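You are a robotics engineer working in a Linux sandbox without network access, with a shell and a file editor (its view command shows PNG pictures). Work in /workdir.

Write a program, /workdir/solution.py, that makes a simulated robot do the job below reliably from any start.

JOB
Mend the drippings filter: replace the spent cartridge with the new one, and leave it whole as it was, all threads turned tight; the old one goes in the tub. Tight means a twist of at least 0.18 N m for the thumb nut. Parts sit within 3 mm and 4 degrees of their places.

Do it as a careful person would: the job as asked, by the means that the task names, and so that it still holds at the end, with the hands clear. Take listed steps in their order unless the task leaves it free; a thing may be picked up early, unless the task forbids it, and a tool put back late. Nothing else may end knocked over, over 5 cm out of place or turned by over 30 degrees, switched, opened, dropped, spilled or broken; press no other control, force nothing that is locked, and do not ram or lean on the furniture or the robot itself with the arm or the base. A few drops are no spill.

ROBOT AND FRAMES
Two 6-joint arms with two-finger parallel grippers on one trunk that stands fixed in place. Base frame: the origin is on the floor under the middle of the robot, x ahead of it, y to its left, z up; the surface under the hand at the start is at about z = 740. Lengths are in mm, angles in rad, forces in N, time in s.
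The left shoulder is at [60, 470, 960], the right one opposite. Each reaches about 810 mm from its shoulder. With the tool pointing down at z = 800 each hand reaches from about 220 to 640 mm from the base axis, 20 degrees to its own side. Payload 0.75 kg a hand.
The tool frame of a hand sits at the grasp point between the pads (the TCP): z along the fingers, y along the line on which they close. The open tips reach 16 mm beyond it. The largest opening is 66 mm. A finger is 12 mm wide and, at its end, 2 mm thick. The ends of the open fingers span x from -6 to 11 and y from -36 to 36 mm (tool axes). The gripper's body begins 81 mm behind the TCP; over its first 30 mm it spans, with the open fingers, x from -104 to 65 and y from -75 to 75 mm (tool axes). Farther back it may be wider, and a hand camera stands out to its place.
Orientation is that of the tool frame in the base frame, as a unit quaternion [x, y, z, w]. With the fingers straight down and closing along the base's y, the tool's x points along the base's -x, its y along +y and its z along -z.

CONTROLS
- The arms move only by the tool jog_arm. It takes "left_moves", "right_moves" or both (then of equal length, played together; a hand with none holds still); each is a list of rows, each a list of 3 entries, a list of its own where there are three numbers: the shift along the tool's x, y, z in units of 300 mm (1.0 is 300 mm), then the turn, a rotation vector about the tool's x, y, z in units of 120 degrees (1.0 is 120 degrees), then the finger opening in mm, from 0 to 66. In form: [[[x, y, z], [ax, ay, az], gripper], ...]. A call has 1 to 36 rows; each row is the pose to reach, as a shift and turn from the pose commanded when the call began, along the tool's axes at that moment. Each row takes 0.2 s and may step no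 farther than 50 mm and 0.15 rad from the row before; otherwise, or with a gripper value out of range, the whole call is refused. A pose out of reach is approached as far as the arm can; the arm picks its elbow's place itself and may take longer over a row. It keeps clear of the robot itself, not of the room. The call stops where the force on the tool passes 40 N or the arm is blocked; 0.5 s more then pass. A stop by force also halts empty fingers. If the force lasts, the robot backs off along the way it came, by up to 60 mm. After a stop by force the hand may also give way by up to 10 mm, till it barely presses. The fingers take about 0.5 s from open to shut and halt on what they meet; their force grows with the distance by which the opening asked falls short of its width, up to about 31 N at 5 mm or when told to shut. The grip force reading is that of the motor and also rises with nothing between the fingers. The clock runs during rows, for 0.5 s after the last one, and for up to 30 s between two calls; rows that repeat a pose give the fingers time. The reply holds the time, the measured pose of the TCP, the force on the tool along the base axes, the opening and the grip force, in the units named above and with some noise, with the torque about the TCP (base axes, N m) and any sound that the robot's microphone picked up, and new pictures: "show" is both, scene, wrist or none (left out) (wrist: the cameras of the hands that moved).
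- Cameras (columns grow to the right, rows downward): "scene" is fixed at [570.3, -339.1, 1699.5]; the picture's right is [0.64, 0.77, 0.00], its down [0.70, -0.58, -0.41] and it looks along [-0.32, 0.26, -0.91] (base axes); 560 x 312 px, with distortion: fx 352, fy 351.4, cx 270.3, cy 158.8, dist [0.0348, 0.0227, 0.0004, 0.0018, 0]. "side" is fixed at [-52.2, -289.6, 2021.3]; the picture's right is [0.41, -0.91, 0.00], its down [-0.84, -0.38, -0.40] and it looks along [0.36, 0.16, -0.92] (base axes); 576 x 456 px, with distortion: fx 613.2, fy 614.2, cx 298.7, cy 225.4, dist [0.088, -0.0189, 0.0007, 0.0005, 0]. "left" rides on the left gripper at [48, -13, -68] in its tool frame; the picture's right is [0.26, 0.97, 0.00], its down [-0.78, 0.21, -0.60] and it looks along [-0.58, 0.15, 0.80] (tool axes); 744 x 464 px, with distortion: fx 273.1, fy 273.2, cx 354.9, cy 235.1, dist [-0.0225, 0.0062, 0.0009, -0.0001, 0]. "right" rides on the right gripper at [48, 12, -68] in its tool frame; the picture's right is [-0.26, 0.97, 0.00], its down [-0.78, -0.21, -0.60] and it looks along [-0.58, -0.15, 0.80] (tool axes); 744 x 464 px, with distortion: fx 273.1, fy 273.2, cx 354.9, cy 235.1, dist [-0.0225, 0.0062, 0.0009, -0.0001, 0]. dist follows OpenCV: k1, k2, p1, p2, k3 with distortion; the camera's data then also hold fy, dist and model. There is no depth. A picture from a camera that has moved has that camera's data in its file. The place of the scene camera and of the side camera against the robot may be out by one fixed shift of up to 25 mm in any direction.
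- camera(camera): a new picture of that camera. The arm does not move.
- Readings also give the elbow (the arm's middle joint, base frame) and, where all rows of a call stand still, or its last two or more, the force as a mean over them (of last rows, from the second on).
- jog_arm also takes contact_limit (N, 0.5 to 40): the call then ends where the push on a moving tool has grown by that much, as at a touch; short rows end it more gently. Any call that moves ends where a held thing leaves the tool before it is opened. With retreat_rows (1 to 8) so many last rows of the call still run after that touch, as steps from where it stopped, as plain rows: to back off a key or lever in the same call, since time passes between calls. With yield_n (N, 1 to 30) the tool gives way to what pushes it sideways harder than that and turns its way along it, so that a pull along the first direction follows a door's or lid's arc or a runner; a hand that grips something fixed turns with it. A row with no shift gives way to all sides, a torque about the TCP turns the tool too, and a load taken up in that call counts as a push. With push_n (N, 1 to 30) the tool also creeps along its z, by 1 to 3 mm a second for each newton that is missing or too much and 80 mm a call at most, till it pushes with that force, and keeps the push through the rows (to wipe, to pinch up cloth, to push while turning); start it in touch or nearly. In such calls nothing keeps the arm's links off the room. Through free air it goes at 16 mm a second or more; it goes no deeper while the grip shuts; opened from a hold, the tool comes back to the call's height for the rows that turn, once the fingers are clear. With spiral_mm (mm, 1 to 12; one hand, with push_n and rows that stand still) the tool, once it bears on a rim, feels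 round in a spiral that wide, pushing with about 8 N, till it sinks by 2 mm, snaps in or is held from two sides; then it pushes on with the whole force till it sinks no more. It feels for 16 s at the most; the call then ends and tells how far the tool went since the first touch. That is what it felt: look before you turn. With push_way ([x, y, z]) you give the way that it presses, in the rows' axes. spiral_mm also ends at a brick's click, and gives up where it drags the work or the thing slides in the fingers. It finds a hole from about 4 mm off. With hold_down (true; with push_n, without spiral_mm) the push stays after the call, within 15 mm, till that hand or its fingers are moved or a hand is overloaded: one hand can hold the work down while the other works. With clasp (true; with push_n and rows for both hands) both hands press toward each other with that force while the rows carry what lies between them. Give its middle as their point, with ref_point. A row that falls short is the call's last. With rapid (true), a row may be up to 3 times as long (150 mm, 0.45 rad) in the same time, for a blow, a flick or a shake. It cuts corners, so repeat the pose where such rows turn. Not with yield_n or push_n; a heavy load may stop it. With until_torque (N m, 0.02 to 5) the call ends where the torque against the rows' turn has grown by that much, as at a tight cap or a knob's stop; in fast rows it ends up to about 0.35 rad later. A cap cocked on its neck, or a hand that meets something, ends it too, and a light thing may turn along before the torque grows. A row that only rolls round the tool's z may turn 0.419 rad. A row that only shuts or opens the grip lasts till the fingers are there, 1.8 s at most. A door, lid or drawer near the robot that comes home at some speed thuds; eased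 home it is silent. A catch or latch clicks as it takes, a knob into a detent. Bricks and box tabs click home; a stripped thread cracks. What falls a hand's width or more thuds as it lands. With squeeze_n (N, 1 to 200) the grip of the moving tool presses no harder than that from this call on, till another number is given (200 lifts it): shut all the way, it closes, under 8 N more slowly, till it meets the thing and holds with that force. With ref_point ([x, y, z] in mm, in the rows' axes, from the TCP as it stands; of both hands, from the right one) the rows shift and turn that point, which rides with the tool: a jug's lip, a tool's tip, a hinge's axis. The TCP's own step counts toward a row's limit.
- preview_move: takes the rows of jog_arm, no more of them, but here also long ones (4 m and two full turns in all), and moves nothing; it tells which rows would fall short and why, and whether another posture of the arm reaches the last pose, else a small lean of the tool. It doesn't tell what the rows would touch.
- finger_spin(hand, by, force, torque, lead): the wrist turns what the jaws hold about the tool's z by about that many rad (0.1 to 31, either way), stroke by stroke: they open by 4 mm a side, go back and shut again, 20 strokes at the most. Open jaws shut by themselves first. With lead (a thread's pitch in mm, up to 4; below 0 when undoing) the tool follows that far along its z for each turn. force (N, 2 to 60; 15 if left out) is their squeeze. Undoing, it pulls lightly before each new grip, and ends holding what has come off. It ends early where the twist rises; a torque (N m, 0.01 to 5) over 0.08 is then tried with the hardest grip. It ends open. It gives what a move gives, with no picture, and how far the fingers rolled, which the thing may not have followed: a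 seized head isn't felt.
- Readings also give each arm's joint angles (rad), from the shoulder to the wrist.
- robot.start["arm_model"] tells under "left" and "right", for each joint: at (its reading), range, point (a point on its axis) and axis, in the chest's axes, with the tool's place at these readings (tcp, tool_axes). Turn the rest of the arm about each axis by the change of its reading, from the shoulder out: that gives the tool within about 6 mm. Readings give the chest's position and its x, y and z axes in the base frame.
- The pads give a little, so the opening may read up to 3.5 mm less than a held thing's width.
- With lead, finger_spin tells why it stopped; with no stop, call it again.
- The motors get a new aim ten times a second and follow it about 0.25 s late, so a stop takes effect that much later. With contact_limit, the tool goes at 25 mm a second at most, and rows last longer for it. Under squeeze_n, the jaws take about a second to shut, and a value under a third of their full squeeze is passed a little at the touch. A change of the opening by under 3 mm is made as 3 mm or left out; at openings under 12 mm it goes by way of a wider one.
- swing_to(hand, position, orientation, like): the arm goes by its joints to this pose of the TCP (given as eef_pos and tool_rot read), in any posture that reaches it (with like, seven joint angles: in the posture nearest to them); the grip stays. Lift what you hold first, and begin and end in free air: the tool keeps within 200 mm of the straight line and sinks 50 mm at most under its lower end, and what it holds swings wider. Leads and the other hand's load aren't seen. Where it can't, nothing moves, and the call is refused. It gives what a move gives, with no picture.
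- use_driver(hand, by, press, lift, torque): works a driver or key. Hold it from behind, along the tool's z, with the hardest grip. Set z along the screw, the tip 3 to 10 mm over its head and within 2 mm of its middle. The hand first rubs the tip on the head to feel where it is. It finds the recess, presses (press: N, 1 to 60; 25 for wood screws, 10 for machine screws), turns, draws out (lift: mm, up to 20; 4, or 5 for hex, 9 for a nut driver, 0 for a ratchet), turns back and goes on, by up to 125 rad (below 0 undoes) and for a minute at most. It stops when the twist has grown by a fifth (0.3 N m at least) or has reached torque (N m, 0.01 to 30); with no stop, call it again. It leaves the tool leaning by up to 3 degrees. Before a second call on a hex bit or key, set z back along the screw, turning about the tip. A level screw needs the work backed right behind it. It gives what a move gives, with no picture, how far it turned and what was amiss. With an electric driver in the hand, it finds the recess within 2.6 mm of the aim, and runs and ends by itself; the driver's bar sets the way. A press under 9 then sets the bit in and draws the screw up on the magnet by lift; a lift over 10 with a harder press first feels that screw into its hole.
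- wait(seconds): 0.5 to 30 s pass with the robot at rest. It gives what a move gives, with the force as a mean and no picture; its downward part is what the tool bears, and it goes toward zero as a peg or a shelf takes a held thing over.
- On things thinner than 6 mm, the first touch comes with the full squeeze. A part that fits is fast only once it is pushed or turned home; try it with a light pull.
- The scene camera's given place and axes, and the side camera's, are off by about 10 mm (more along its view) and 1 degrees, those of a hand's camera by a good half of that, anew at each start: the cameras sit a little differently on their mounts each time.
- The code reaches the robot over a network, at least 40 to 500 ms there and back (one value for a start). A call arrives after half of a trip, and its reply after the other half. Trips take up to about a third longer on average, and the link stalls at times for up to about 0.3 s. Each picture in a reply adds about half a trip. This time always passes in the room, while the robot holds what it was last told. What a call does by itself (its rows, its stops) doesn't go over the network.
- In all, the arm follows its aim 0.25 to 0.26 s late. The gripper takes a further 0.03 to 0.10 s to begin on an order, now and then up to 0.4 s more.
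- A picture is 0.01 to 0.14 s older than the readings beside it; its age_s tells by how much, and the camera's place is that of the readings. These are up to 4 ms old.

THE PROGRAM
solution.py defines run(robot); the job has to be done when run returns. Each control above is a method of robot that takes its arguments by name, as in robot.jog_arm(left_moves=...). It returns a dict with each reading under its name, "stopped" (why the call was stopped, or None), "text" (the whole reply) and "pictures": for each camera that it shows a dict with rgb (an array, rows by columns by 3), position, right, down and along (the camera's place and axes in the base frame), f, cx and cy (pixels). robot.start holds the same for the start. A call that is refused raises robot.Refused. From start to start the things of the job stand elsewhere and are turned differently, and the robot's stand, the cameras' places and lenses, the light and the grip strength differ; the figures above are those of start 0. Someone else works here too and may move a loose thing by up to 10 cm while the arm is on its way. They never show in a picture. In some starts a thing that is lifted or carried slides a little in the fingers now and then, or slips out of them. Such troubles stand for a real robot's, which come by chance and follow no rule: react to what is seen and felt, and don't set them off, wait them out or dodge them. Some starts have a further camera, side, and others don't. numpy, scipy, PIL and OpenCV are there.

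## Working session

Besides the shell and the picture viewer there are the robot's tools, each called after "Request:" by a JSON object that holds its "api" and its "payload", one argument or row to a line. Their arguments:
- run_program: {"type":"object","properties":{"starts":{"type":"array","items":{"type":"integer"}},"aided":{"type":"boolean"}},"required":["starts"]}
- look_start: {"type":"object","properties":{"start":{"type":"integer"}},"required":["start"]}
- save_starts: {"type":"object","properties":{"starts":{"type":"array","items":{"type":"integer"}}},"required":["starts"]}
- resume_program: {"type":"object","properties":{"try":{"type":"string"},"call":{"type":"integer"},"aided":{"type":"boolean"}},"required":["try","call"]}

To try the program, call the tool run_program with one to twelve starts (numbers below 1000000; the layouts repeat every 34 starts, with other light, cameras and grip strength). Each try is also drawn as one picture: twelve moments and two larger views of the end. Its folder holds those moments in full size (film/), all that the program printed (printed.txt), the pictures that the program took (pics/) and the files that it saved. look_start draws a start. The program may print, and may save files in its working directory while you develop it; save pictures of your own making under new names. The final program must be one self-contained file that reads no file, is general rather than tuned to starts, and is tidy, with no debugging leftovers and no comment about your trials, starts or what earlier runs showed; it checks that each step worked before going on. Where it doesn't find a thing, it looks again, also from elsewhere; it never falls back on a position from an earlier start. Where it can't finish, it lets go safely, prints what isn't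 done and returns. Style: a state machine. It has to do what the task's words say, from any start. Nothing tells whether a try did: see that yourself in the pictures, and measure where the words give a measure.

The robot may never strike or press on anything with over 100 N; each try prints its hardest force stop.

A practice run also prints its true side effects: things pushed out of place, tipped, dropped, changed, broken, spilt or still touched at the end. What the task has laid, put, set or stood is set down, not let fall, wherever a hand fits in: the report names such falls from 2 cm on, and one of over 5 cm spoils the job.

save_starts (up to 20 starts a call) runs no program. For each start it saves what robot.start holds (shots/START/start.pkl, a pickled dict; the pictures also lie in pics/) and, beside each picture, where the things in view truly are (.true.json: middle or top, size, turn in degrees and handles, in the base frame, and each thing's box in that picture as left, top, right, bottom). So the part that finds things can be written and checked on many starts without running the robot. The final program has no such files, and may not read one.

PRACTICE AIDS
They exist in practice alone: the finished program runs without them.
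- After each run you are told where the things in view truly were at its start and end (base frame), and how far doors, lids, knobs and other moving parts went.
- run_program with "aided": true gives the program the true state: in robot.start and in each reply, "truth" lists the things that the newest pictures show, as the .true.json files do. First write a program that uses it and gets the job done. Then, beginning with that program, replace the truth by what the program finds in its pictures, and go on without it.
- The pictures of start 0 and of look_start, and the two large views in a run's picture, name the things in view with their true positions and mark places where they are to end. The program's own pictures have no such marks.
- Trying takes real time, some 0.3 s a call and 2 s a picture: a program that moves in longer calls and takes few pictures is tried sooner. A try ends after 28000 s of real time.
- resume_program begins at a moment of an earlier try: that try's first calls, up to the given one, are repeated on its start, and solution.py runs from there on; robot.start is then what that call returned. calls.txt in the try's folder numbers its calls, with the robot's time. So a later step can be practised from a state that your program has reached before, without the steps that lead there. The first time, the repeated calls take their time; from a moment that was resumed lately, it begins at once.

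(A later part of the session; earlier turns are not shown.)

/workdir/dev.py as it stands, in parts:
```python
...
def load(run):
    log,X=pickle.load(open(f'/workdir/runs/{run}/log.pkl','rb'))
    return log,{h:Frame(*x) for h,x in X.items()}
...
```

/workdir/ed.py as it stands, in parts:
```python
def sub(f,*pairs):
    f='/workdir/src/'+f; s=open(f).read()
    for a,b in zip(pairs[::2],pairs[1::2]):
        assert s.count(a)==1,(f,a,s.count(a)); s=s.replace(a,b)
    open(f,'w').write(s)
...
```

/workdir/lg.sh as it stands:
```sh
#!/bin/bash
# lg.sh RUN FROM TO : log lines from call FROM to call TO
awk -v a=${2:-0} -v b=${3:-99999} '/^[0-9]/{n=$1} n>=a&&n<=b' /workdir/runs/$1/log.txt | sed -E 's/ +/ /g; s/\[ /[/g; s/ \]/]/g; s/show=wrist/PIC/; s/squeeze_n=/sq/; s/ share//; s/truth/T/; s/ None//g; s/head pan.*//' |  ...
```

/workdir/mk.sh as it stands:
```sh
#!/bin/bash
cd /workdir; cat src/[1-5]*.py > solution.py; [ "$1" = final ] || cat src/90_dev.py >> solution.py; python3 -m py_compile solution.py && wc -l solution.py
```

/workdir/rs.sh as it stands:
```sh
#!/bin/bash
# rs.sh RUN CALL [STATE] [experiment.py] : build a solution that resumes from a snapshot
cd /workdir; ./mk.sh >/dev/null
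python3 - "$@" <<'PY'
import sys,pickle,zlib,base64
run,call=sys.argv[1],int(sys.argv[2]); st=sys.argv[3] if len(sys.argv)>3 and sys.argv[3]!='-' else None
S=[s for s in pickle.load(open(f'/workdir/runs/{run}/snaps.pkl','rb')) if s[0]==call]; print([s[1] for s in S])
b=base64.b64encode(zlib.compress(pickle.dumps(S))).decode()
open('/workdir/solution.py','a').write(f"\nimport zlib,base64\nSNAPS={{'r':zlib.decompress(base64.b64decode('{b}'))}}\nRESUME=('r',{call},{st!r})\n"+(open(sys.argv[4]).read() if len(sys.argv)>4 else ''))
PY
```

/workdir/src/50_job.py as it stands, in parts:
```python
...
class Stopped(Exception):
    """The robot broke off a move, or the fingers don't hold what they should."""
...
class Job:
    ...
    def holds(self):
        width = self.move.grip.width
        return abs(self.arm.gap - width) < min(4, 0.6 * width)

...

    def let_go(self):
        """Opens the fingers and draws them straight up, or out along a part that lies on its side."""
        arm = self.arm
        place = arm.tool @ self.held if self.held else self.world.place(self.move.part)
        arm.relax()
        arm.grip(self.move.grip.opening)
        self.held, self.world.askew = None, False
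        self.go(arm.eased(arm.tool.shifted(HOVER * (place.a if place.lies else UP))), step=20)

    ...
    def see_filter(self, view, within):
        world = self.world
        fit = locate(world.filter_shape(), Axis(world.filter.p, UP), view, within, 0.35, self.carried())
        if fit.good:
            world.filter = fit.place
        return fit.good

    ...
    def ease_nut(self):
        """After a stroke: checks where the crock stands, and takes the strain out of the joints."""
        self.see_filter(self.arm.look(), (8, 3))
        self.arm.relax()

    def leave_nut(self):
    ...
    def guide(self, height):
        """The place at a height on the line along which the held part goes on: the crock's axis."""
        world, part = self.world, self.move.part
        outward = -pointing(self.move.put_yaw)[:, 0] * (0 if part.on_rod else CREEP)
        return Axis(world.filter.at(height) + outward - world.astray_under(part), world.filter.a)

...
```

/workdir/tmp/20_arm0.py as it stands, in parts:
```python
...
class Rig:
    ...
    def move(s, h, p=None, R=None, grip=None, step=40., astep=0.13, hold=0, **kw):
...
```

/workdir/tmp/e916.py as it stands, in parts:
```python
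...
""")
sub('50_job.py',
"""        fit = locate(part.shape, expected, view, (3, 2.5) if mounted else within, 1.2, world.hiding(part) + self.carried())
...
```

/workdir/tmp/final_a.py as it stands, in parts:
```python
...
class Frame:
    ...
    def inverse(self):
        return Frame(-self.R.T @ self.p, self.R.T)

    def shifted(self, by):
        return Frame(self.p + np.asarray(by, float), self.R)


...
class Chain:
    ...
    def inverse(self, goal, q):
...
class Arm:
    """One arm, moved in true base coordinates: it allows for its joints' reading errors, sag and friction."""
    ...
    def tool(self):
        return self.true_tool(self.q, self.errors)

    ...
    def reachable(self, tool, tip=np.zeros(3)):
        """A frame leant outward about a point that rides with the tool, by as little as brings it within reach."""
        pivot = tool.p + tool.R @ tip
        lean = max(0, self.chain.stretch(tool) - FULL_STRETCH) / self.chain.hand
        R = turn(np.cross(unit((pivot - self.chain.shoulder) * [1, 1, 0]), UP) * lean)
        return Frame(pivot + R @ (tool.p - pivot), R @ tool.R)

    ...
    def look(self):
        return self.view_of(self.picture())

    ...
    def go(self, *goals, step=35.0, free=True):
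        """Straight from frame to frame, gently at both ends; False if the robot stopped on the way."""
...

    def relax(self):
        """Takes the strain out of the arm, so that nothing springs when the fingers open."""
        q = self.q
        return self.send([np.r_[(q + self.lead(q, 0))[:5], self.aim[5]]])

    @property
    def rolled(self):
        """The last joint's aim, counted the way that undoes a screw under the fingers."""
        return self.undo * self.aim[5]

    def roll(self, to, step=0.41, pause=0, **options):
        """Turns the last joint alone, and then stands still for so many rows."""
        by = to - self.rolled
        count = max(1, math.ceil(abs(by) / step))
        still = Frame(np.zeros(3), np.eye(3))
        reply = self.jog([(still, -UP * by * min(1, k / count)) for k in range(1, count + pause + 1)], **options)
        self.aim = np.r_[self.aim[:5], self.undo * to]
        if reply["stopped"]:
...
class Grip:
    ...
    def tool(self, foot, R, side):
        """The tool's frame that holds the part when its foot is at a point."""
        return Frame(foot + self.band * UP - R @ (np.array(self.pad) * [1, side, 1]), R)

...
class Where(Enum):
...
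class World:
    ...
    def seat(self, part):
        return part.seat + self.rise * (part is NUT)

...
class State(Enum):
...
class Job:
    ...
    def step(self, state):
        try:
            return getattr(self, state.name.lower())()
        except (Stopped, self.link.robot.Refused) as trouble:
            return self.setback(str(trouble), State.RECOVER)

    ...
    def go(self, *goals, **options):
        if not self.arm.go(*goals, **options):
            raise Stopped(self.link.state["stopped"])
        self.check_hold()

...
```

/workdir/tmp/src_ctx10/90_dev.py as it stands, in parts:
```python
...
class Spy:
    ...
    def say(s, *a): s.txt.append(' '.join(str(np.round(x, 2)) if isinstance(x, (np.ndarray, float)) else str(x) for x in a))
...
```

```bash
cd /workdir && for f in runs/0[2-9]*/log.txt; do grep -B6 "SETBACK.*held thing left" $f | grep -E "^== (SET_DOWN|MOUNT|GRASP)" | sed "s|^|${f:5:12} |"; done | cut -c1-70; echo; for f in $(grep -l "held thing left" runs/0[2-9]*/log.txt); do awk -v f=$f '/^== [A-Z]/&&!/SETBACK/{s=$0} /SETBACK.*held thing left/{print f, s}' $f; done | cut -c1-90;  ./lg.sh 043_start114 0 9999 | grep -B14 -A22 "SETBACK the fingers missed the thumb"
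```

```text
025_start12/ == GRASP clamp disc rise 6.2
025_start12/ == GRASP clamp disc rise 6.2
026_start1/l == MOUNT clamp disc rise 6.2
029_start1/l == SET_DOWN clamp disc rise 6.2
029_start9/l == SET_DOWN clamp disc rise 6.2
031_start14/ == GRASP spent cartridge rise 6.2
034_start25/ == MOUNT strainer basket rise 0.9
036_start46/ == GRASP spent cartridge rise 6.2
043_start115 == MOUNT hopper sleeve rise 0.1
043_start123 == MOUNT hopper sleeve rise -0.7
048_start113 == GRASP hopper sleeve rise 0.0
052_start132 == MOUNT hopper sleeve rise 0.3
052_start132 == MOUNT hopper sleeve rise 0.3

runs/025_start12/log.txt == GRASP clamp disc rise 6.2
runs/025_start12/log.txt == GRASP clamp disc rise 6.2
runs/026_start1/log.txt == MOUNT clamp disc rise 6.2
runs/029_start1/log.txt == SET_DOWN clamp disc rise 6.2
runs/029_start9/log.txt == SET_DOWN clamp disc rise 6.2
runs/031_start14/log.txt == GRASP spent cartridge rise 6.2
runs/034_start25/log.txt == MOUNT strainer basket rise 0.9
runs/036_start16/log.txt == GRASP hopper sleeve rise -0.6
runs/036_start46/log.txt == GRASP spent cartridge rise 6.2
runs/043_start115/log.txt == MOUNT hopper sleeve rise 0.1
runs/043_start123/log.txt == MOUNT hopper sleeve rise -0.7
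runs/048_start113/log.txt == GRASP hopper sleeve rise 0.0
runs/052_start132/log.txt == MOUNT hopper sleeve rise 0.3
runs/052_start132/log.txt == MOUNT hopper sleeve rise 0.3
 T clamp disc [398.0, 119.0, 874.0] -151.0 0
 fit see_filter 0.79/338 [399.7 112.8 827.5] [0.1 -0.1] moved [-0.6 0.5 -0.5] 
 fit see 0.54/183 [400.1 112.2 867.8] [0.2 0.1] moved [0.3 -0.6 0.3] 
== CHOOSE rise 6.2
== APPROACH thumb nut left 0 w27 yaw 4 -46 FILTER [400. 113. 879.] rise 6.2
301 l 15 t 525.1 [297.8 266.5 800.6] [0. -0.1] F [8 -7 -5] Tz -0.05 roll 0.78 gap 47.5 
302 l 1 PIC t 526.0 [297.4 266.9 800.3] [0. -0.1] F [8 -7 -6] Tz -0.03 roll 0.78 gap 47.5 
 fit see 0.77/90 [295.2 265.5 739.6] [0.5 0.] moved [-0.3 0.1 0.2] 
303 l 3 t 527.7 [298.7 266.3 773.5] [-0.4 0.] F [-6 5 5] Tz -0.05 roll 0.77 gap 47.5 
304 l 1 PIC t 528.6 [298.8 266.1 773.3] [-0.4 0.] F [-6 5 4] Tz -0.06 roll 0.77 gap 47.5 
 fit see 0.67/104 [295.5 265.4 739.6] [0.5 0.3] moved [0.3 -0.1 -0.] 
== GRASP thumb nut rise 6.2
305 l 3 t 530.2 [298.5 265.8 757.3] [-0.5 -0.5] F [1 -2 6] Tz 0.0 roll 0.75 gap 47.5 
306 l 2 sq200 t 531.1 [298.7 270.4 756.7] [-0.6 -0.1] F [-1 -3 1] Tz 0.05 roll 0.76 gap 32.5 stopped in row 1 (left hand): the force on the tool passed its limit at 42 N 
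== SETBACK the fingers missed the thumb nut
== RECOVER thumb nut rise 6.2
307 l 1 t 532.2 [298.7 270.7 756.7] [-0.6 -0.1] F [-1 -2 0] Tz 0.01 roll 0.75 gap 26.6 stops so far: 1, the hardest at 42 N
308 l 2 sq200 t 533.5 [299.5 271.4 756.9] [-0.5 0.1] F [-1 0 -1] Tz 0.01 roll 0.75 gap 47.5 stops so far: 1, the hardest at 42 N
309 l 4 t 534.9 [299.5 272.9 798.] [-1. 0.6] F [0 1 -8] Tz 0.05 roll 0.76 gap 47.5 stops so far: 1, the hardest at 42 N
== CHOOSE rise 6.2
== APPROACH thumb nut left 0 w27 yaw -11 -46 FILTER [400. 113. 879.] rise 6.2
310 l 4 t 536.9 [300.3 265.4 800.2] [-0.3 -0.4] F [4 -2 -6] Tz -0.02 roll 0.50 gap 47.5 stops so far: 1, the hardest at 42 N
311 l 1 PIC t 537.7 [300.5 265.2 800.4] [-0.2 -0.5] F [4 -2 -6] Tz -0.06 roll 0.50 gap 47.5 stops so far: 1, the hardest at 42 N
 T thumb nut [289.0, 276.0, 747.0] 78.0 0
 fit see 0.78/90 [294.8 270.5 739.7] [0.4 0.1] moved [-0.7 5.1 0.1] 
312 l 3 t 539.5 [296.8 270.8 773.1] [-0.4 -0.] F [1 -3 5] Tz 0.03 roll 0.50 gap 47.5 stops so far: 1, the hardest at 42 N
313 l 1 PIC t 540.3 [296.5 271.1 772.7] [-0.4 -0.] F [1 -2 5] Tz 0.07 roll 0.50 gap 47.5 stops so far: 1, the hardest at 42 N
 fit see 0.62/104 [295.4 270.9 739.8] [0.4 0.1] moved [0.6 0.4 0.1] 
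== GRASP thumb nut rise 6.2
314 l 3 t 541.9 [297.7 270.7 757.] [-0.7 0.2] F [-8 5 10] Tz -0.01 roll 0.50 gap 47.9 stops so far: 1, the hardest at 42 N
315 l 2 sq200 t 543.2 [300.1 272. 756.8] [-0.5 0.] F [-4 6 10] Tz 0.01 roll 0.49 gap 27.3 stops so far: 1, the hardest at 42 N
316 l 4 t 544.6 [298.6 271.3 780.5] [-0.7 -0.] F [-2 1 -8] Tz -0.01 roll 0.49 gap 27.3 stops so far: 1, the hardest at 42 N
317 l 1 PIC t 545.5 [298.7 271.2 780.8] [-0.7 0.] F [-1 1 -9] Tz -0.03 roll 0.49 gap 27.3 stops so far: 1, the hardest at 42 N
 T thumb nut [290.0, 277.0, 772.0] 78.0 3
 fit see_held 0.77/78 [296.1 271.9 764.] [1.5 0.5] moved [2.2 1.9 2.7] 
== MOUNT thumb nut rise 6.2
318 l 15 t 549.6 [400.8 110.8 926.8] [0.8 -0.] F [2 -2 4] Tz 0.02 roll 0.01 gap 27.3 stops so far: 1, the hardest at 42 N
```

```bash
cd /workdir && cp -r src tmp/src_ctx11_before && cat > tmp/e200.py <<'E'
from ed import *
sub('50_job.py',
'''    def let_go(self):
        """Opens the fingers and draws them straight up, or out along a part that lies on its side."""
        arm = self.arm
        place = arm.tool @ self.held if self.held else self.world.place(self.move.part)
        arm.relax()
''',
'''    def relax(self):
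        """Readies the arm for the fingers to open; breaks off if it springs up and draws the part off its guide."""
        arm, world, part = self.arm, self.world, self.move.part
        before = arm.tool
        arm.relax()
        sprung = arm.tool.p[2] - before.p[2] > 0.6 * (part.entry - world.seat(part))
        if sprung and self.holds() and not self.failure:
            self.held = self.held or before.inverse() @ world.place(part)
            world.where[part] = Where.HAND
            raise Stopped(f"the {part.name} came up with the hand")

    def let_go(self):
        """Opens the fingers and draws them straight up, or out along a part that lies on its side."""
        arm = self.arm
        place = arm.tool @ self.held if self.held else self.world.place(self.move.part)
        self.relax()
''',
'''        self.see_filter(self.arm.look(), (8, 3))
        self.arm.relax()
''',
'''        self.see_filter(self.arm.look(), (8, 3))
        self.relax()
''')
E
PYTHONPATH=. python3 tmp/e200.py && grep -n "^== " runs/057_start137/log.txt | grep -E "thumb nut" ; python3 - <<'E'
import pickle
S=pickle.load(open('/workdir/runs/057_start137/snaps.pkl','rb'))
print([(s[0],s[1]) for s in S if s[1] in('UNSCREW','TIGHTEN','RELEASE','MOUNT')])
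E
```

```text
197:== APPROACH thumb nut left 0 w27 yaw -42 -9 TABLE [440. 408. 739.] rise 0.0
206:== UNSCREW thumb nut rise 0.4
315:== APPROACH thumb nut left 0 w27 yaw -42 -9 TABLE [440. 408. 739.] rise 6.2
325:== GRASP thumb nut rise 6.8
337:== SET_DOWN thumb nut rise 6.8
346:== RELEASE thumb nut rise 6.8
559:== APPROACH thumb nut left 0 w27 yaw -9 -42 FILTER [484.  84. 879.] rise 6.2
567:== GRASP thumb nut rise 6.2
576:== MOUNT thumb nut rise 6.2
602:== RELEASE thumb nut rise 6.2
610:== APPROACH thumb nut left 0 w27 yaw -42 -42 FILTER [483.  84. 878.] rise 6.9
619:== TIGHTEN thumb nut rise 6.8
[(46, 'RELEASE'), (65, 'RELEASE'), (83, 'RELEASE'), (91, 'UNSCREW'), (190, 'RELEASE'), (212, 'RELEASE'), (230, 'RELEASE'), (243, 'MOUNT'), (263, 'RELEASE'), (275, 'MOUNT'), (300, 'RELEASE'), (314, 'MOUNT'), (326, 'RELEASE'), (334, 'TIGHTEN'), (431, 'MOUNT'), (444, 'RELEASE'), (469, 'MOUNT'), (486, 'RELEASE'), (500, 'MOUNT'), (520, 'RELEASE')]
```

```bash
cd /workdir && cat > tmp/x_hop.py <<'E'
def EXPERIMENT(J, g):
    plain = Arm.relax; seen = {}
    def hop(arm):
        r = plain(arm)
        key = (cur[0].name, J.move.part.name, J.move.to.name); seen[key] = seen.get(key, 0) + 1
        if (key, seen[key]) in ((('UNSCREW', 'thumb nut', 'TABLE'), 8), (('RELEASE', 'thumb nut', 'FILTER'), 1), (('RELEASE', 'filter lid', 'FILTER'), 1), (('RELEASE', 'hopper sleeve', 'FILTER'), 1)):
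            g.say('== HOP', key); arm.go(arm.reachable(arm.tool.shifted(np.array([1.0, -1.0, 9]))), free=False)
        return r
    Arm.relax = hop
    cur = [State.UNSCREW]
    while cur[0] is not State.DONE: cur[0] = J.step(cur[0])
    Arm.relax = plain
E
./rs.sh 057_start137 91 UNSCREW tmp/x_hop.py
```

```text
['UNSCREW']
```

Request:
{"api": "resume_program", "payload": {
  "try": "057_start137",
  "call": 91,
  "aided": true
}}

```text
start 137: the program ran to its end; ended at 936 s after 476 calls; force stops 0; side effects: none; picture: runs/058_start137/film.png
truly, at the start (base frame, mm): drippings crock middle [489.0, 89.0, 816.0], turned -152.0 degrees; new cartridge middle [317.0, -32.0, 757.0], turned -129.0 degrees; hopper sleeve middle [489.0, 89.0, 875.0], turned -152.0 degrees; strainer basket middle [489.0, 89.0, 918.0], turned -152.0 degrees; filter lid middle [489.0, 89.0, 945.0], turned -152.0 degrees; scrap top [467.0, -313.0, 744.0], turned -110.0 degrees; tub middle [467.0, -313.0, 760.0], turned -110.0 degrees
truly, at the end (base frame, mm): drippings crock middle [487.0, 89.0, 816.0], turned -155.0 degrees; new cartridge middle [488.0, 89.0, 851.0], turned -110.0 degrees; hopper sleeve middle [487.0, 89.0, 875.0], turned -159.0 degrees; strainer basket middle [487.0, 90.0, 918.0], turned 116.0 degrees; filter lid middle [487.0, 90.0, 945.0], turned -135.0 degrees; spent cartridge middle [472.0, -315.0, 761.0], turned -104.0 degrees; scrap top [474.0, -312.0, 744.0], turned -109.0 degrees; tub middle [474.0, -312.0, 760.0], turned -109.0 degrees
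truly, parts that move: green box right inner wall turns from 90 (shut) to 0 (open) degrees: 0 at the start, 0 to 0 on the way, 0 at the end
setback at call 84 UNSCREW the thumb nut came up with the hand
setback at call 252 RELEASE the thumb nut came up with the hand
setback at call 389 RELEASE the hopper sleeve came up with the hand
setback at call 454 RELEASE the filter lid came up with the hand
The new cartridge is in, the filter is whole and tight, and the spent one is in the tub.
```

```bash
cd /workdir && ./mk.sh
```

```text
2069 solution.py
```

Request:
{"api": "run_program", "payload": {
  "starts": [149,150,151,152,153,154,155,156,157,158,159,160],
  "aided": true
}}

```text
start 149: the program ran to its end; ended at 880 s after 524 calls; force stops 0; side effects: none; picture: runs/059_start149/film.png
truly, at the start (base frame, mm): drippings crock middle [333.0, 49.0, 816.0], turned -33.0 degrees; new cartridge middle [537.0, -94.0, 757.0], turned -175.0 degrees; hopper sleeve middle [333.0, 49.0, 875.0], turned -33.0 degrees; strainer basket middle [333.0, 49.0, 918.0], turned -33.0 degrees; filter lid middle [333.0, 49.0, 945.0], turned -33.0 degrees; scrap top [341.0, -332.0, 744.0], turned -107.0 degrees; tub middle [341.0, -332.0, 760.0], turned -107.0 degrees
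truly, at the end (base frame, mm): drippings crock middle [333.0, 49.0, 816.0], turned -34.0 degrees; new cartridge middle [334.0, 50.0, 851.0], turned -151.0 degrees; hopper sleeve middle [333.0, 50.0, 875.0], turned -33.0 degrees; strainer basket middle [334.0, 51.0, 918.0], turned -33.0 degrees; filter lid middle [333.0, 51.0, 945.0], turned -34.0 degrees; spent cartridge middle [337.0, -329.0, 761.0], turned 11.0 degrees; scrap top [342.0, -331.0, 744.0], turned -107.0 degrees; tub middle [342.0, -331.0, 760.0], turned -107.0 degrees
truly, parts that move: green box right back ear turns from 90 (shut) to 0 (open) degrees: 0 at the start, 0 to 0 on the way, 0 at the end; green box right lid wing turns from 90 (shut) to 0 (open) degrees: 0 at the start, 0 to 0 on the way, 0 at the end; green box right inner wall turns from 90 (shut) to 0 (open) degrees: 0 at the start, 0 to 0 on the way, 0 at the end; green box right wall top turns from 90 (shut) to 0 (open) degrees: 0 at the start, 0 to 0 on the way, 0 at the end; green box right outer wall turns from 90 (shut) to 0 (open) degrees: 0 at the start, 0 to 0 on the way, 0 at the end
The new cartridge is in, the filter is whole and tight, and the spent one is in the tub.

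start 150: the program ran to its end; ended at 777 s after 479 calls; force stops 0; side effects: none; picture: runs/059_start150/film.png
truly, at the start (base frame, mm): drippings crock middle [321.0, 67.0, 816.0], turned -145.0 degrees; new cartridge middle [318.0, -110.0, 757.0], turned -74.0 degrees; hopper sleeve middle [321.0, 67.0, 875.0], turned -145.0 degrees; strainer basket middle [321.0, 67.0, 918.0], turned -145.0 degrees; filter lid middle [321.0, 67.0, 945.0], turned -145.0 degrees; scrap top [396.0, -332.0, 744.0], turned -72.0 degrees; tub middle [396.0, -332.0, 760.0], turned -72.0 degrees; drippings filter leaflet middle [591.0, 65.0, 873.0], turned -108.0 degrees
truly, at the end (base frame, mm): drippings crock middle [320.0, 68.0, 816.0], turned -145.0 degrees; new cartridge middle [321.0, 68.0, 851.0], turned -110.0 degrees; hopper sleeve middle [321.0, 68.0, 875.0], turned -144.0 degrees; strainer basket middle [321.0, 68.0, 918.0], turned -145.0 degrees; filter lid middle [321.0, 69.0, 945.0], turned -144.0 degrees; spent cartridge middle [401.0, -330.0, 761.0], turned 114.0 degrees; scrap top [401.0, -330.0, 744.0], turned -71.0 degrees; tub middle [401.0, -330.0, 760.0], turned -71.0 degrees; kit label middle [347.0, 650.0, 815.0], turned -90.0 degrees; label feeder middle [373.0, 650.0, 777.0], turned -90.0 degrees
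truly, parts that move: green box right inner wall turns from 90 (shut) to 0 (open) degrees: 0 at the start, 0 to 0 on the way, 0 at the end; green box right lid wing turns from 90 (shut) to 0 (open) degrees: 0 at the start, 0 to 0 on the way, 0 at the end; green box right back ear turns from 90 (shut) to 0 (open) degrees: 0 at the start, 0 to 0 on the way, 0 at the end
The new cartridge is in, the filter is whole and tight, and the spent one is in the tub.

start 151: the program ran to its end; ended at 882 s after 569 calls; force stops 0; side effects: none; picture: runs/059_start151/film.png
truly, at the start (base frame, mm): drippings crock middle [359.0, 52.0, 816.0], turned -127.0 degrees; new cartridge middle [470.0, -90.0, 757.0], turned 41.0 degrees; hopper sleeve middle [359.0, 52.0, 875.0], turned -127.0 degrees; strainer basket middle [359.0, 52.0, 918.0], turned -127.0 degrees; filter lid middle [359.0, 52.0, 945.0], turned -127.0 degrees; scrap top [333.0, -238.0, 744.0], turned -113.0 degrees; tub middle [333.0, -238.0, 760.0], turned -113.0 degrees
truly, at the end (base frame, mm): drippings crock middle [351.0, 53.0, 816.0], turned -135.0 degrees; new cartridge middle [352.0, 53.0, 851.0], turned 51.0 degrees; hopper sleeve middle [352.0, 53.0, 875.0], turned -127.0 degrees; strainer basket middle [352.0, 52.0, 918.0], turned -128.0 degrees; filter lid middle [352.0, 52.0, 945.0], turned -127.0 degrees; spent cartridge middle [326.0, -239.0, 761.0], turned -86.0 degrees; scrap top [334.0, -237.0, 744.0], turned -113.0 degrees; tub middle [334.0, -237.0, 760.0], turned -113.0 degrees; label feeder middle [373.0, 600.0, 777.0], turned -90.0 degrees
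truly, parts that move: green box right lid wing turns from 90 (shut) to 0 (open) degrees: 0 at the start, 0 to 0 on the way, 0 at the end
setback at call 483 MOUNT the hopper sleeve doesn't go on
The new cartridge is in, the filter is whole and tight, and the spent one is in the tub.

start 152: the program ran to its end; ended at 821 s after 507 calls; force stops 0; side effects: none; picture: runs/059_start152/film.png
truly, at the start (base frame, mm): drippings crock middle [314.0, 123.0, 816.0], turned -58.0 degrees; new cartridge middle [316.0, -86.0, 757.0], turned 113.0 degrees; hopper sleeve middle [314.0, 123.0, 875.0], turned -58.0 degrees; strainer basket middle [314.0, 123.0, 918.0], turned -58.0 degrees; filter lid middle [314.0, 123.0, 945.0], turned -58.0 degrees; scrap top [446.0, -333.0, 744.0], turned -86.0 degrees; tub middle [446.0, -333.0, 760.0], turned -86.0 degrees
truly, at the end (base frame, mm): drippings crock middle [314.0, 123.0, 816.0], turned -58.0 degrees; hopper sleeve middle [314.0, 123.0, 875.0], turned -63.0 degrees; strainer basket middle [315.0, 124.0, 918.0], turned -61.0 degrees; filter lid middle [315.0, 125.0, 945.0], turned 22.0 degrees; spent cartridge middle [424.0, -333.0, 761.0], turned -25.0 degrees; scrap top [438.0, -335.0, 744.0], turned -88.0 degrees; tub middle [438.0, -335.0, 760.0], turned -88.0 degrees; kit label middle [347.0, 650.0, 815.0], turned -90.0 degrees; label feeder middle [373.0, 650.0, 777.0], turned -90.0 degrees
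truly, parts that move: green box right inner wall turns from 90 (shut) to 0 (open) degrees: 0 at the start, 0 to 0 on the way, 0 at the end
setback at call 470 APPROACH the filter lid isn't where it was
The new cartridge is in, the filter is whole and tight, and the spent one is in the tub.

start 153: the program ran to its end; ended at 916 s after 534 calls; force stops 0; side effects: none; picture: runs/059_start153/film.png
truly, at the start (base frame, mm): drippings crock middle [298.0, 25.0, 816.0], turned -27.0 degrees; new cartridge middle [450.0, -169.0, 757.0], turned 138.0 degrees; hopper sleeve middle [298.0, 25.0, 875.0], turned -27.0 degrees; strainer basket middle [298.0, 25.0, 918.0], turned -27.0 degrees; filter lid middle [298.0, 25.0, 945.0], turned -27.0 degrees; scrap top [398.0, -368.0, 744.0], turned -96.0 degrees; tub middle [398.0, -368.0, 760.0], turned -96.0 degrees; drippings filter leaflet middle [674.0, -65.0, 873.0], turned -94.0 degrees
truly, at the end (base frame, mm): drippings crock middle [297.0, 25.0, 816.0], turned -27.0 degrees; new cartridge middle [297.0, 25.0, 851.0], turned 178.0 degrees; hopper sleeve middle [296.0, 26.0, 875.0], turned -34.0 degrees; strainer basket middle [296.0, 25.0, 918.0], turned -27.0 degrees; filter lid middle [296.0, 25.0, 945.0], turned -27.0 degrees; spent cartridge middle [387.0, -367.0, 761.0], turned -80.0 degrees; scrap top [399.0, -367.0, 744.0], turned -96.0 degrees; kit label middle [347.0, 600.0, 815.0], turned -90.0 degrees; tub middle [399.0, -367.0, 760.0], turned -96.0 degrees; label feeder middle [373.0, 600.0, 777.0], turned -90.0 degrees
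truly, parts that move: green box right lid wing turns from 90 (shut) to 0 (open) degrees: 0 at the start, 0 to 0 on the way, 0 at the end; green box right inner wall turns from 90 (shut) to 0 (open) degrees: 0 at the start, 0 to 0 on the way, 0 at the end
setback at call 241 GRASP stopped in row 6 (right hand): the held thing left the tool; the commanded pose is now the measured one
setback at call 481 APPROACH the strainer basket isn't where it was
The new cartridge is in, the filter is whole and tight, and the spent one is in the tub.

start 154: the program ran to its end; ended at 747 s after 468 calls; force stops 0; side effects: none; picture: runs/059_start154/film.png
truly, at the start (base frame, mm): drippings crock middle [372.0, 113.0, 816.0], turned -30.0 degrees; new cartridge middle [426.0, -86.0, 757.0], turned 110.0 degrees; hopper sleeve middle [372.0, 113.0, 875.0], turned -30.0 degrees; strainer basket middle [372.0, 113.0, 918.0], turned -30.0 degrees; filter lid middle [372.0, 113.0, 945.0], turned -30.0 degrees; scrap top [367.0, -248.0, 744.0], turned -79.0 degrees; tub middle [367.0, -248.0, 760.0], turned -79.0 degrees; drippings filter leaflet middle [645.0, 38.0, 873.0], turned -98.0 degrees
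truly, at the end (base frame, mm): drippings crock middle [371.0, 113.0, 816.0], turned -30.0 degrees; new cartridge middle [372.0, 113.0, 851.0], turned 87.0 degrees; hopper sleeve middle [371.0, 114.0, 875.0], turned -32.0 degrees; strainer basket middle [371.0, 113.0, 918.0], turned -31.0 degrees; filter lid middle [372.0, 114.0, 945.0], turned -30.0 degrees; spent cartridge middle [364.0, -246.0, 761.0], turned 24.0 degrees; scrap top [368.0, -247.0, 744.0], turned -79.0 degrees; tub middle [368.0, -247.0, 760.0], turned -79.0 degrees; kit label middle [347.0, 650.0, 815.0], turned -90.0 degrees; label feeder middle [373.0, 650.0, 777.0], turned -90.0 degrees
truly, parts that move: green box right inner wall turns from 90 (shut) to 0 (open) degrees: 0 at the start, 0 to 0 on the way, 0 at the end; green box right wall top turns from 90 (shut) to 0 (open) degrees: 0 at the start, 0 to 0 on the way, 0 at the end; green box right outer wall turns from 90 (shut) to 0 (open) degrees: 0 at the start, 0 to 0 on the way, 0 at the end
The new cartridge is in, the filter is whole and tight, and the spent one is in the tub.

start 155: the program ran to its end; ended at 855 s after 481 calls; force stops 0; side effects: none; picture: runs/059_start155/film.png
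truly, at the start (base frame, mm): drippings crock middle [330.0, -36.0, 816.0], turned -107.0 degrees; new cartridge middle [433.0, -166.0, 757.0], turned 129.0 degrees; hopper sleeve middle [330.0, -36.0, 875.0], turned -107.0 degrees; strainer basket middle [330.0, -36.0, 918.0], turned -107.0 degrees; filter lid middle [330.0, -36.0, 945.0], turned -107.0 degrees; scrap top [468.0, -306.0, 744.0], turned -106.0 degrees; tub middle [468.0, -306.0, 760.0], turned -106.0 degrees; drippings filter leaflet middle [662.0, 50.0, 873.0], turned -74.0 degrees
truly, at the end (base frame, mm): drippings crock middle [329.0, -37.0, 816.0], turned -107.0 degrees; new cartridge middle [330.0, -36.0, 851.0], turned 117.0 degrees; hopper sleeve middle [329.0, -36.0, 875.0], turned -105.0 degrees; strainer basket middle [329.0, -37.0, 918.0], turned -110.0 degrees; filter lid middle [330.0, -36.0, 945.0], turned -107.0 degrees; spent cartridge middle [465.0, -305.0, 761.0], turned -142.0 degrees; scrap top [470.0, -305.0, 744.0], turned -106.0 degrees; tub middle [470.0, -305.0, 760.0], turned -106.0 degrees
The new cartridge is in, the filter is whole and tight, and the spent one is in the tub.

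start 156: the program ran to its end; ended at 801 s after 518 calls; force stops 0; side effects: none; picture: runs/059_start156/film.png
truly, at the start (base frame, mm): drippings crock middle [327.0, 58.0, 816.0], turned -67.0 degrees; new cartridge middle [474.0, 4.0, 757.0], turned -163.0 degrees; hopper sleeve middle [327.0, 58.0, 875.0], turned -67.0 degrees; strainer basket middle [327.0, 58.0, 918.0], turned -67.0 degrees; filter lid middle [327.0, 58.0, 945.0], turned -67.0 degrees; scrap top [351.0, -240.0, 744.0], turned -97.0 degrees; tub middle [351.0, -240.0, 760.0], turned -97.0 degrees
truly, at the end (base frame, mm): drippings crock middle [326.0, 57.0, 816.0], turned -67.0 degrees; new cartridge middle [326.0, 58.0, 851.0], turned -179.0 degrees; hopper sleeve middle [326.0, 58.0, 875.0], turned -68.0 degrees; strainer basket middle [326.0, 58.0, 918.0], turned -67.0 degrees; filter lid middle [327.0, 58.0, 945.0], turned -67.0 degrees; spent cartridge middle [343.0, -239.0, 761.0], turned -31.0 degrees; scrap top [353.0, -238.0, 744.0], turned -97.0 degrees; tub middle [353.0, -238.0, 760.0], turned -97.0 degrees
truly, parts that move: green box right inner wall turns from 90 (shut) to 0 (open) degrees: 0 at the start, 0 to 0 on the way, 0 at the end; green box right lid wing turns from 90 (shut) to 0 (open) degrees: 0 at the start, 0 to 0 on the way, 0 at the end
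The new cartridge is in, the filter is whole and tight, and the spent one is in the tub.

start 157: the program ran to its end; ended at 880 s after 510 calls; force stops 0; side effects: none; picture: runs/059_start157/film.png
truly, at the start (base frame, mm): drippings crock middle [446.0, 56.0, 816.0], turned -54.0 degrees; new cartridge middle [518.0, -92.0, 757.0], turned -120.0 degrees; hopper sleeve middle [446.0, 56.0, 875.0], turned -54.0 degrees; strainer basket middle [446.0, 56.0, 918.0], turned -54.0 degrees; filter lid middle [446.0, 56.0, 945.0], turned -54.0 degrees; scrap top [651.0, -156.0, 744.0], turned 170.0 degrees
truly, at the end (base frame, mm): drippings crock middle [445.0, 57.0, 816.0], turned -54.0 degrees; new cartridge middle [446.0, 57.0, 851.0], turned -78.0 degrees; hopper sleeve middle [446.0, 57.0, 875.0], turned -57.0 degrees; strainer basket middle [446.0, 57.0, 918.0], turned -53.0 degrees; filter lid middle [447.0, 56.0, 945.0], turned -53.0 degrees; spent cartridge middle [649.0, -167.0, 761.0], turned -79.0 degrees; scrap top [653.0, -162.0, 744.0], turned 170.0 degrees; kit label middle [447.0, 650.0, 815.0], turned -90.0 degrees
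The new cartridge is in, the filter is whole and tight, and the spent one is in the tub.

start 158: the program ran to its end; ended at 794 s after 521 calls; force stops 0; side effects: none; picture: runs/059_start158/film.png
truly, at the start (base frame, mm): drippings crock middle [448.0, 128.0, 816.0], turned -100.0 degrees; new cartridge middle [551.0, -18.0, 757.0], turned 78.0 degrees; hopper sleeve middle [448.0, 128.0, 875.0], turned -100.0 degrees; strainer basket middle [448.0, 128.0, 918.0], turned -100.0 degrees; filter lid middle [448.0, 128.0, 945.0], turned -100.0 degrees; scrap top [388.0, -220.0, 744.0], turned -56.0 degrees; tub middle [388.0, -220.0, 760.0], turned -56.0 degrees
truly, at the end (base frame, mm): drippings crock middle [448.0, 129.0, 816.0], turned -100.0 degrees; new cartridge middle [448.0, 129.0, 851.0], turned 63.0 degrees; hopper sleeve middle [448.0, 129.0, 875.0], turned -100.0 degrees; strainer basket middle [448.0, 129.0, 918.0], turned -99.0 degrees; filter lid middle [449.0, 129.0, 945.0], turned -99.0 degrees; spent cartridge middle [379.0, -220.0, 761.0], turned -40.0 degrees; scrap top [385.0, -222.0, 744.0], turned -58.0 degrees; tub middle [385.0, -222.0, 760.0], turned -58.0 degrees; kit label middle [447.0, 650.0, 815.0], turned -90.0 degrees
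truly, parts that move: green box right inner wall turns from 90 (shut) to 0 (open) degrees: 0 at the start, 0 to 0 on the way, 0 at the end; green box right wall top turns from 90 (shut) to 0 (open) degrees: 0 at the start, 0 to 0 on the way, 0 at the end; green box right back ear turns from 90 (shut) to 0 (open) degrees: 0 at the start, 0 to 0 on the way, 0 at the end; green box right outer wall turns from 90 (shut) to 0 (open) degrees: 0 at the start, 0 to 0 on the way, 0 at the end; green box right lid wing turns from 90 (shut) to 0 (open) degrees: 0 at the start, 0 to 0 on the way, 0 at the end
The new cartridge is in, the filter is whole and tight, and the spent one is in the tub.

start 159: the program ran to its end; ended at 877 s after 536 calls; force stops 0; side effects: none; picture: runs/059_start159/film.png
truly, at the start (base frame, mm): drippings crock middle [318.0, 49.0, 816.0], turned -136.0 degrees; new cartridge middle [345.0, -167.0, 757.0], turned 113.0 degrees; hopper sleeve middle [318.0, 49.0, 875.0], turned -136.0 degrees; strainer basket middle [318.0, 49.0, 918.0], turned -136.0 degrees; filter lid middle [318.0, 49.0, 945.0], turned -136.0 degrees; scrap top [520.0, -243.0, 744.0], turned -97.0 degrees; tub middle [520.0, -243.0, 760.0], turned -97.0 degrees
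truly, at the end (base frame, mm): drippings crock middle [317.0, 50.0, 816.0], turned -137.0 degrees; new cartridge middle [317.0, 51.0, 851.0], turned -173.0 degrees; hopper sleeve middle [316.0, 50.0, 875.0], turned -139.0 degrees; strainer basket middle [317.0, 51.0, 918.0], turned -135.0 degrees; filter lid middle [317.0, 51.0, 945.0], turned -136.0 degrees; spent cartridge middle [512.0, -247.0, 761.0], turned -172.0 degrees; scrap top [520.0, -243.0, 744.0], turned -97.0 degrees
truly, parts that move: green box right inner wall turns from 90 (shut) to 0 (open) degrees: 0 at the start, 0 to 0 on the way, 0 at the end
setback at call 436 APPROACH the hopper sleeve isn't where it was
The new cartridge is in, the filter is whole and tight, and the spent one is in the tub.

start 160: the program ran to its end; ended at 778 s after 482 calls; force stops 0; side effects: none; picture: runs/059_start160/film.png
truly, at the start (base frame, mm): drippings crock middle [301.0, -71.0, 816.0], turned -93.0 degrees; new cartridge middle [501.0, -53.0, 757.0], turned 148.0 degrees; hopper sleeve middle [301.0, -71.0, 875.0], turned -93.0 degrees; strainer basket middle [301.0, -71.0, 918.0], turned -93.0 degrees; filter lid middle [301.0, -71.0, 945.0], turned -93.0 degrees; scrap top [370.0, -332.0, 744.0], turned -114.0 degrees; tub middle [370.0, -332.0, 760.0], turned -114.0 degrees
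truly, at the end (base frame, mm): drippings crock middle [301.0, -72.0, 816.0], turned -93.0 degrees; new cartridge middle [301.0, -71.0, 851.0], turned 162.0 degrees; hopper sleeve middle [300.0, -73.0, 875.0], turned -88.0 degrees; strainer basket middle [301.0, -73.0, 918.0], turned -92.0 degrees; filter lid middle [301.0, -74.0, 945.0], turned -93.0 degrees; spent cartridge middle [365.0, -332.0, 761.0], turned -128.0 degrees; scrap top [370.0, -332.0, 744.0], turned -114.0 degrees; tub middle [370.0, -332.0, 760.0], turned -114.0 degrees
The new cartridge is in, the filter is whole and tight, and the spent one is in the tub.
```

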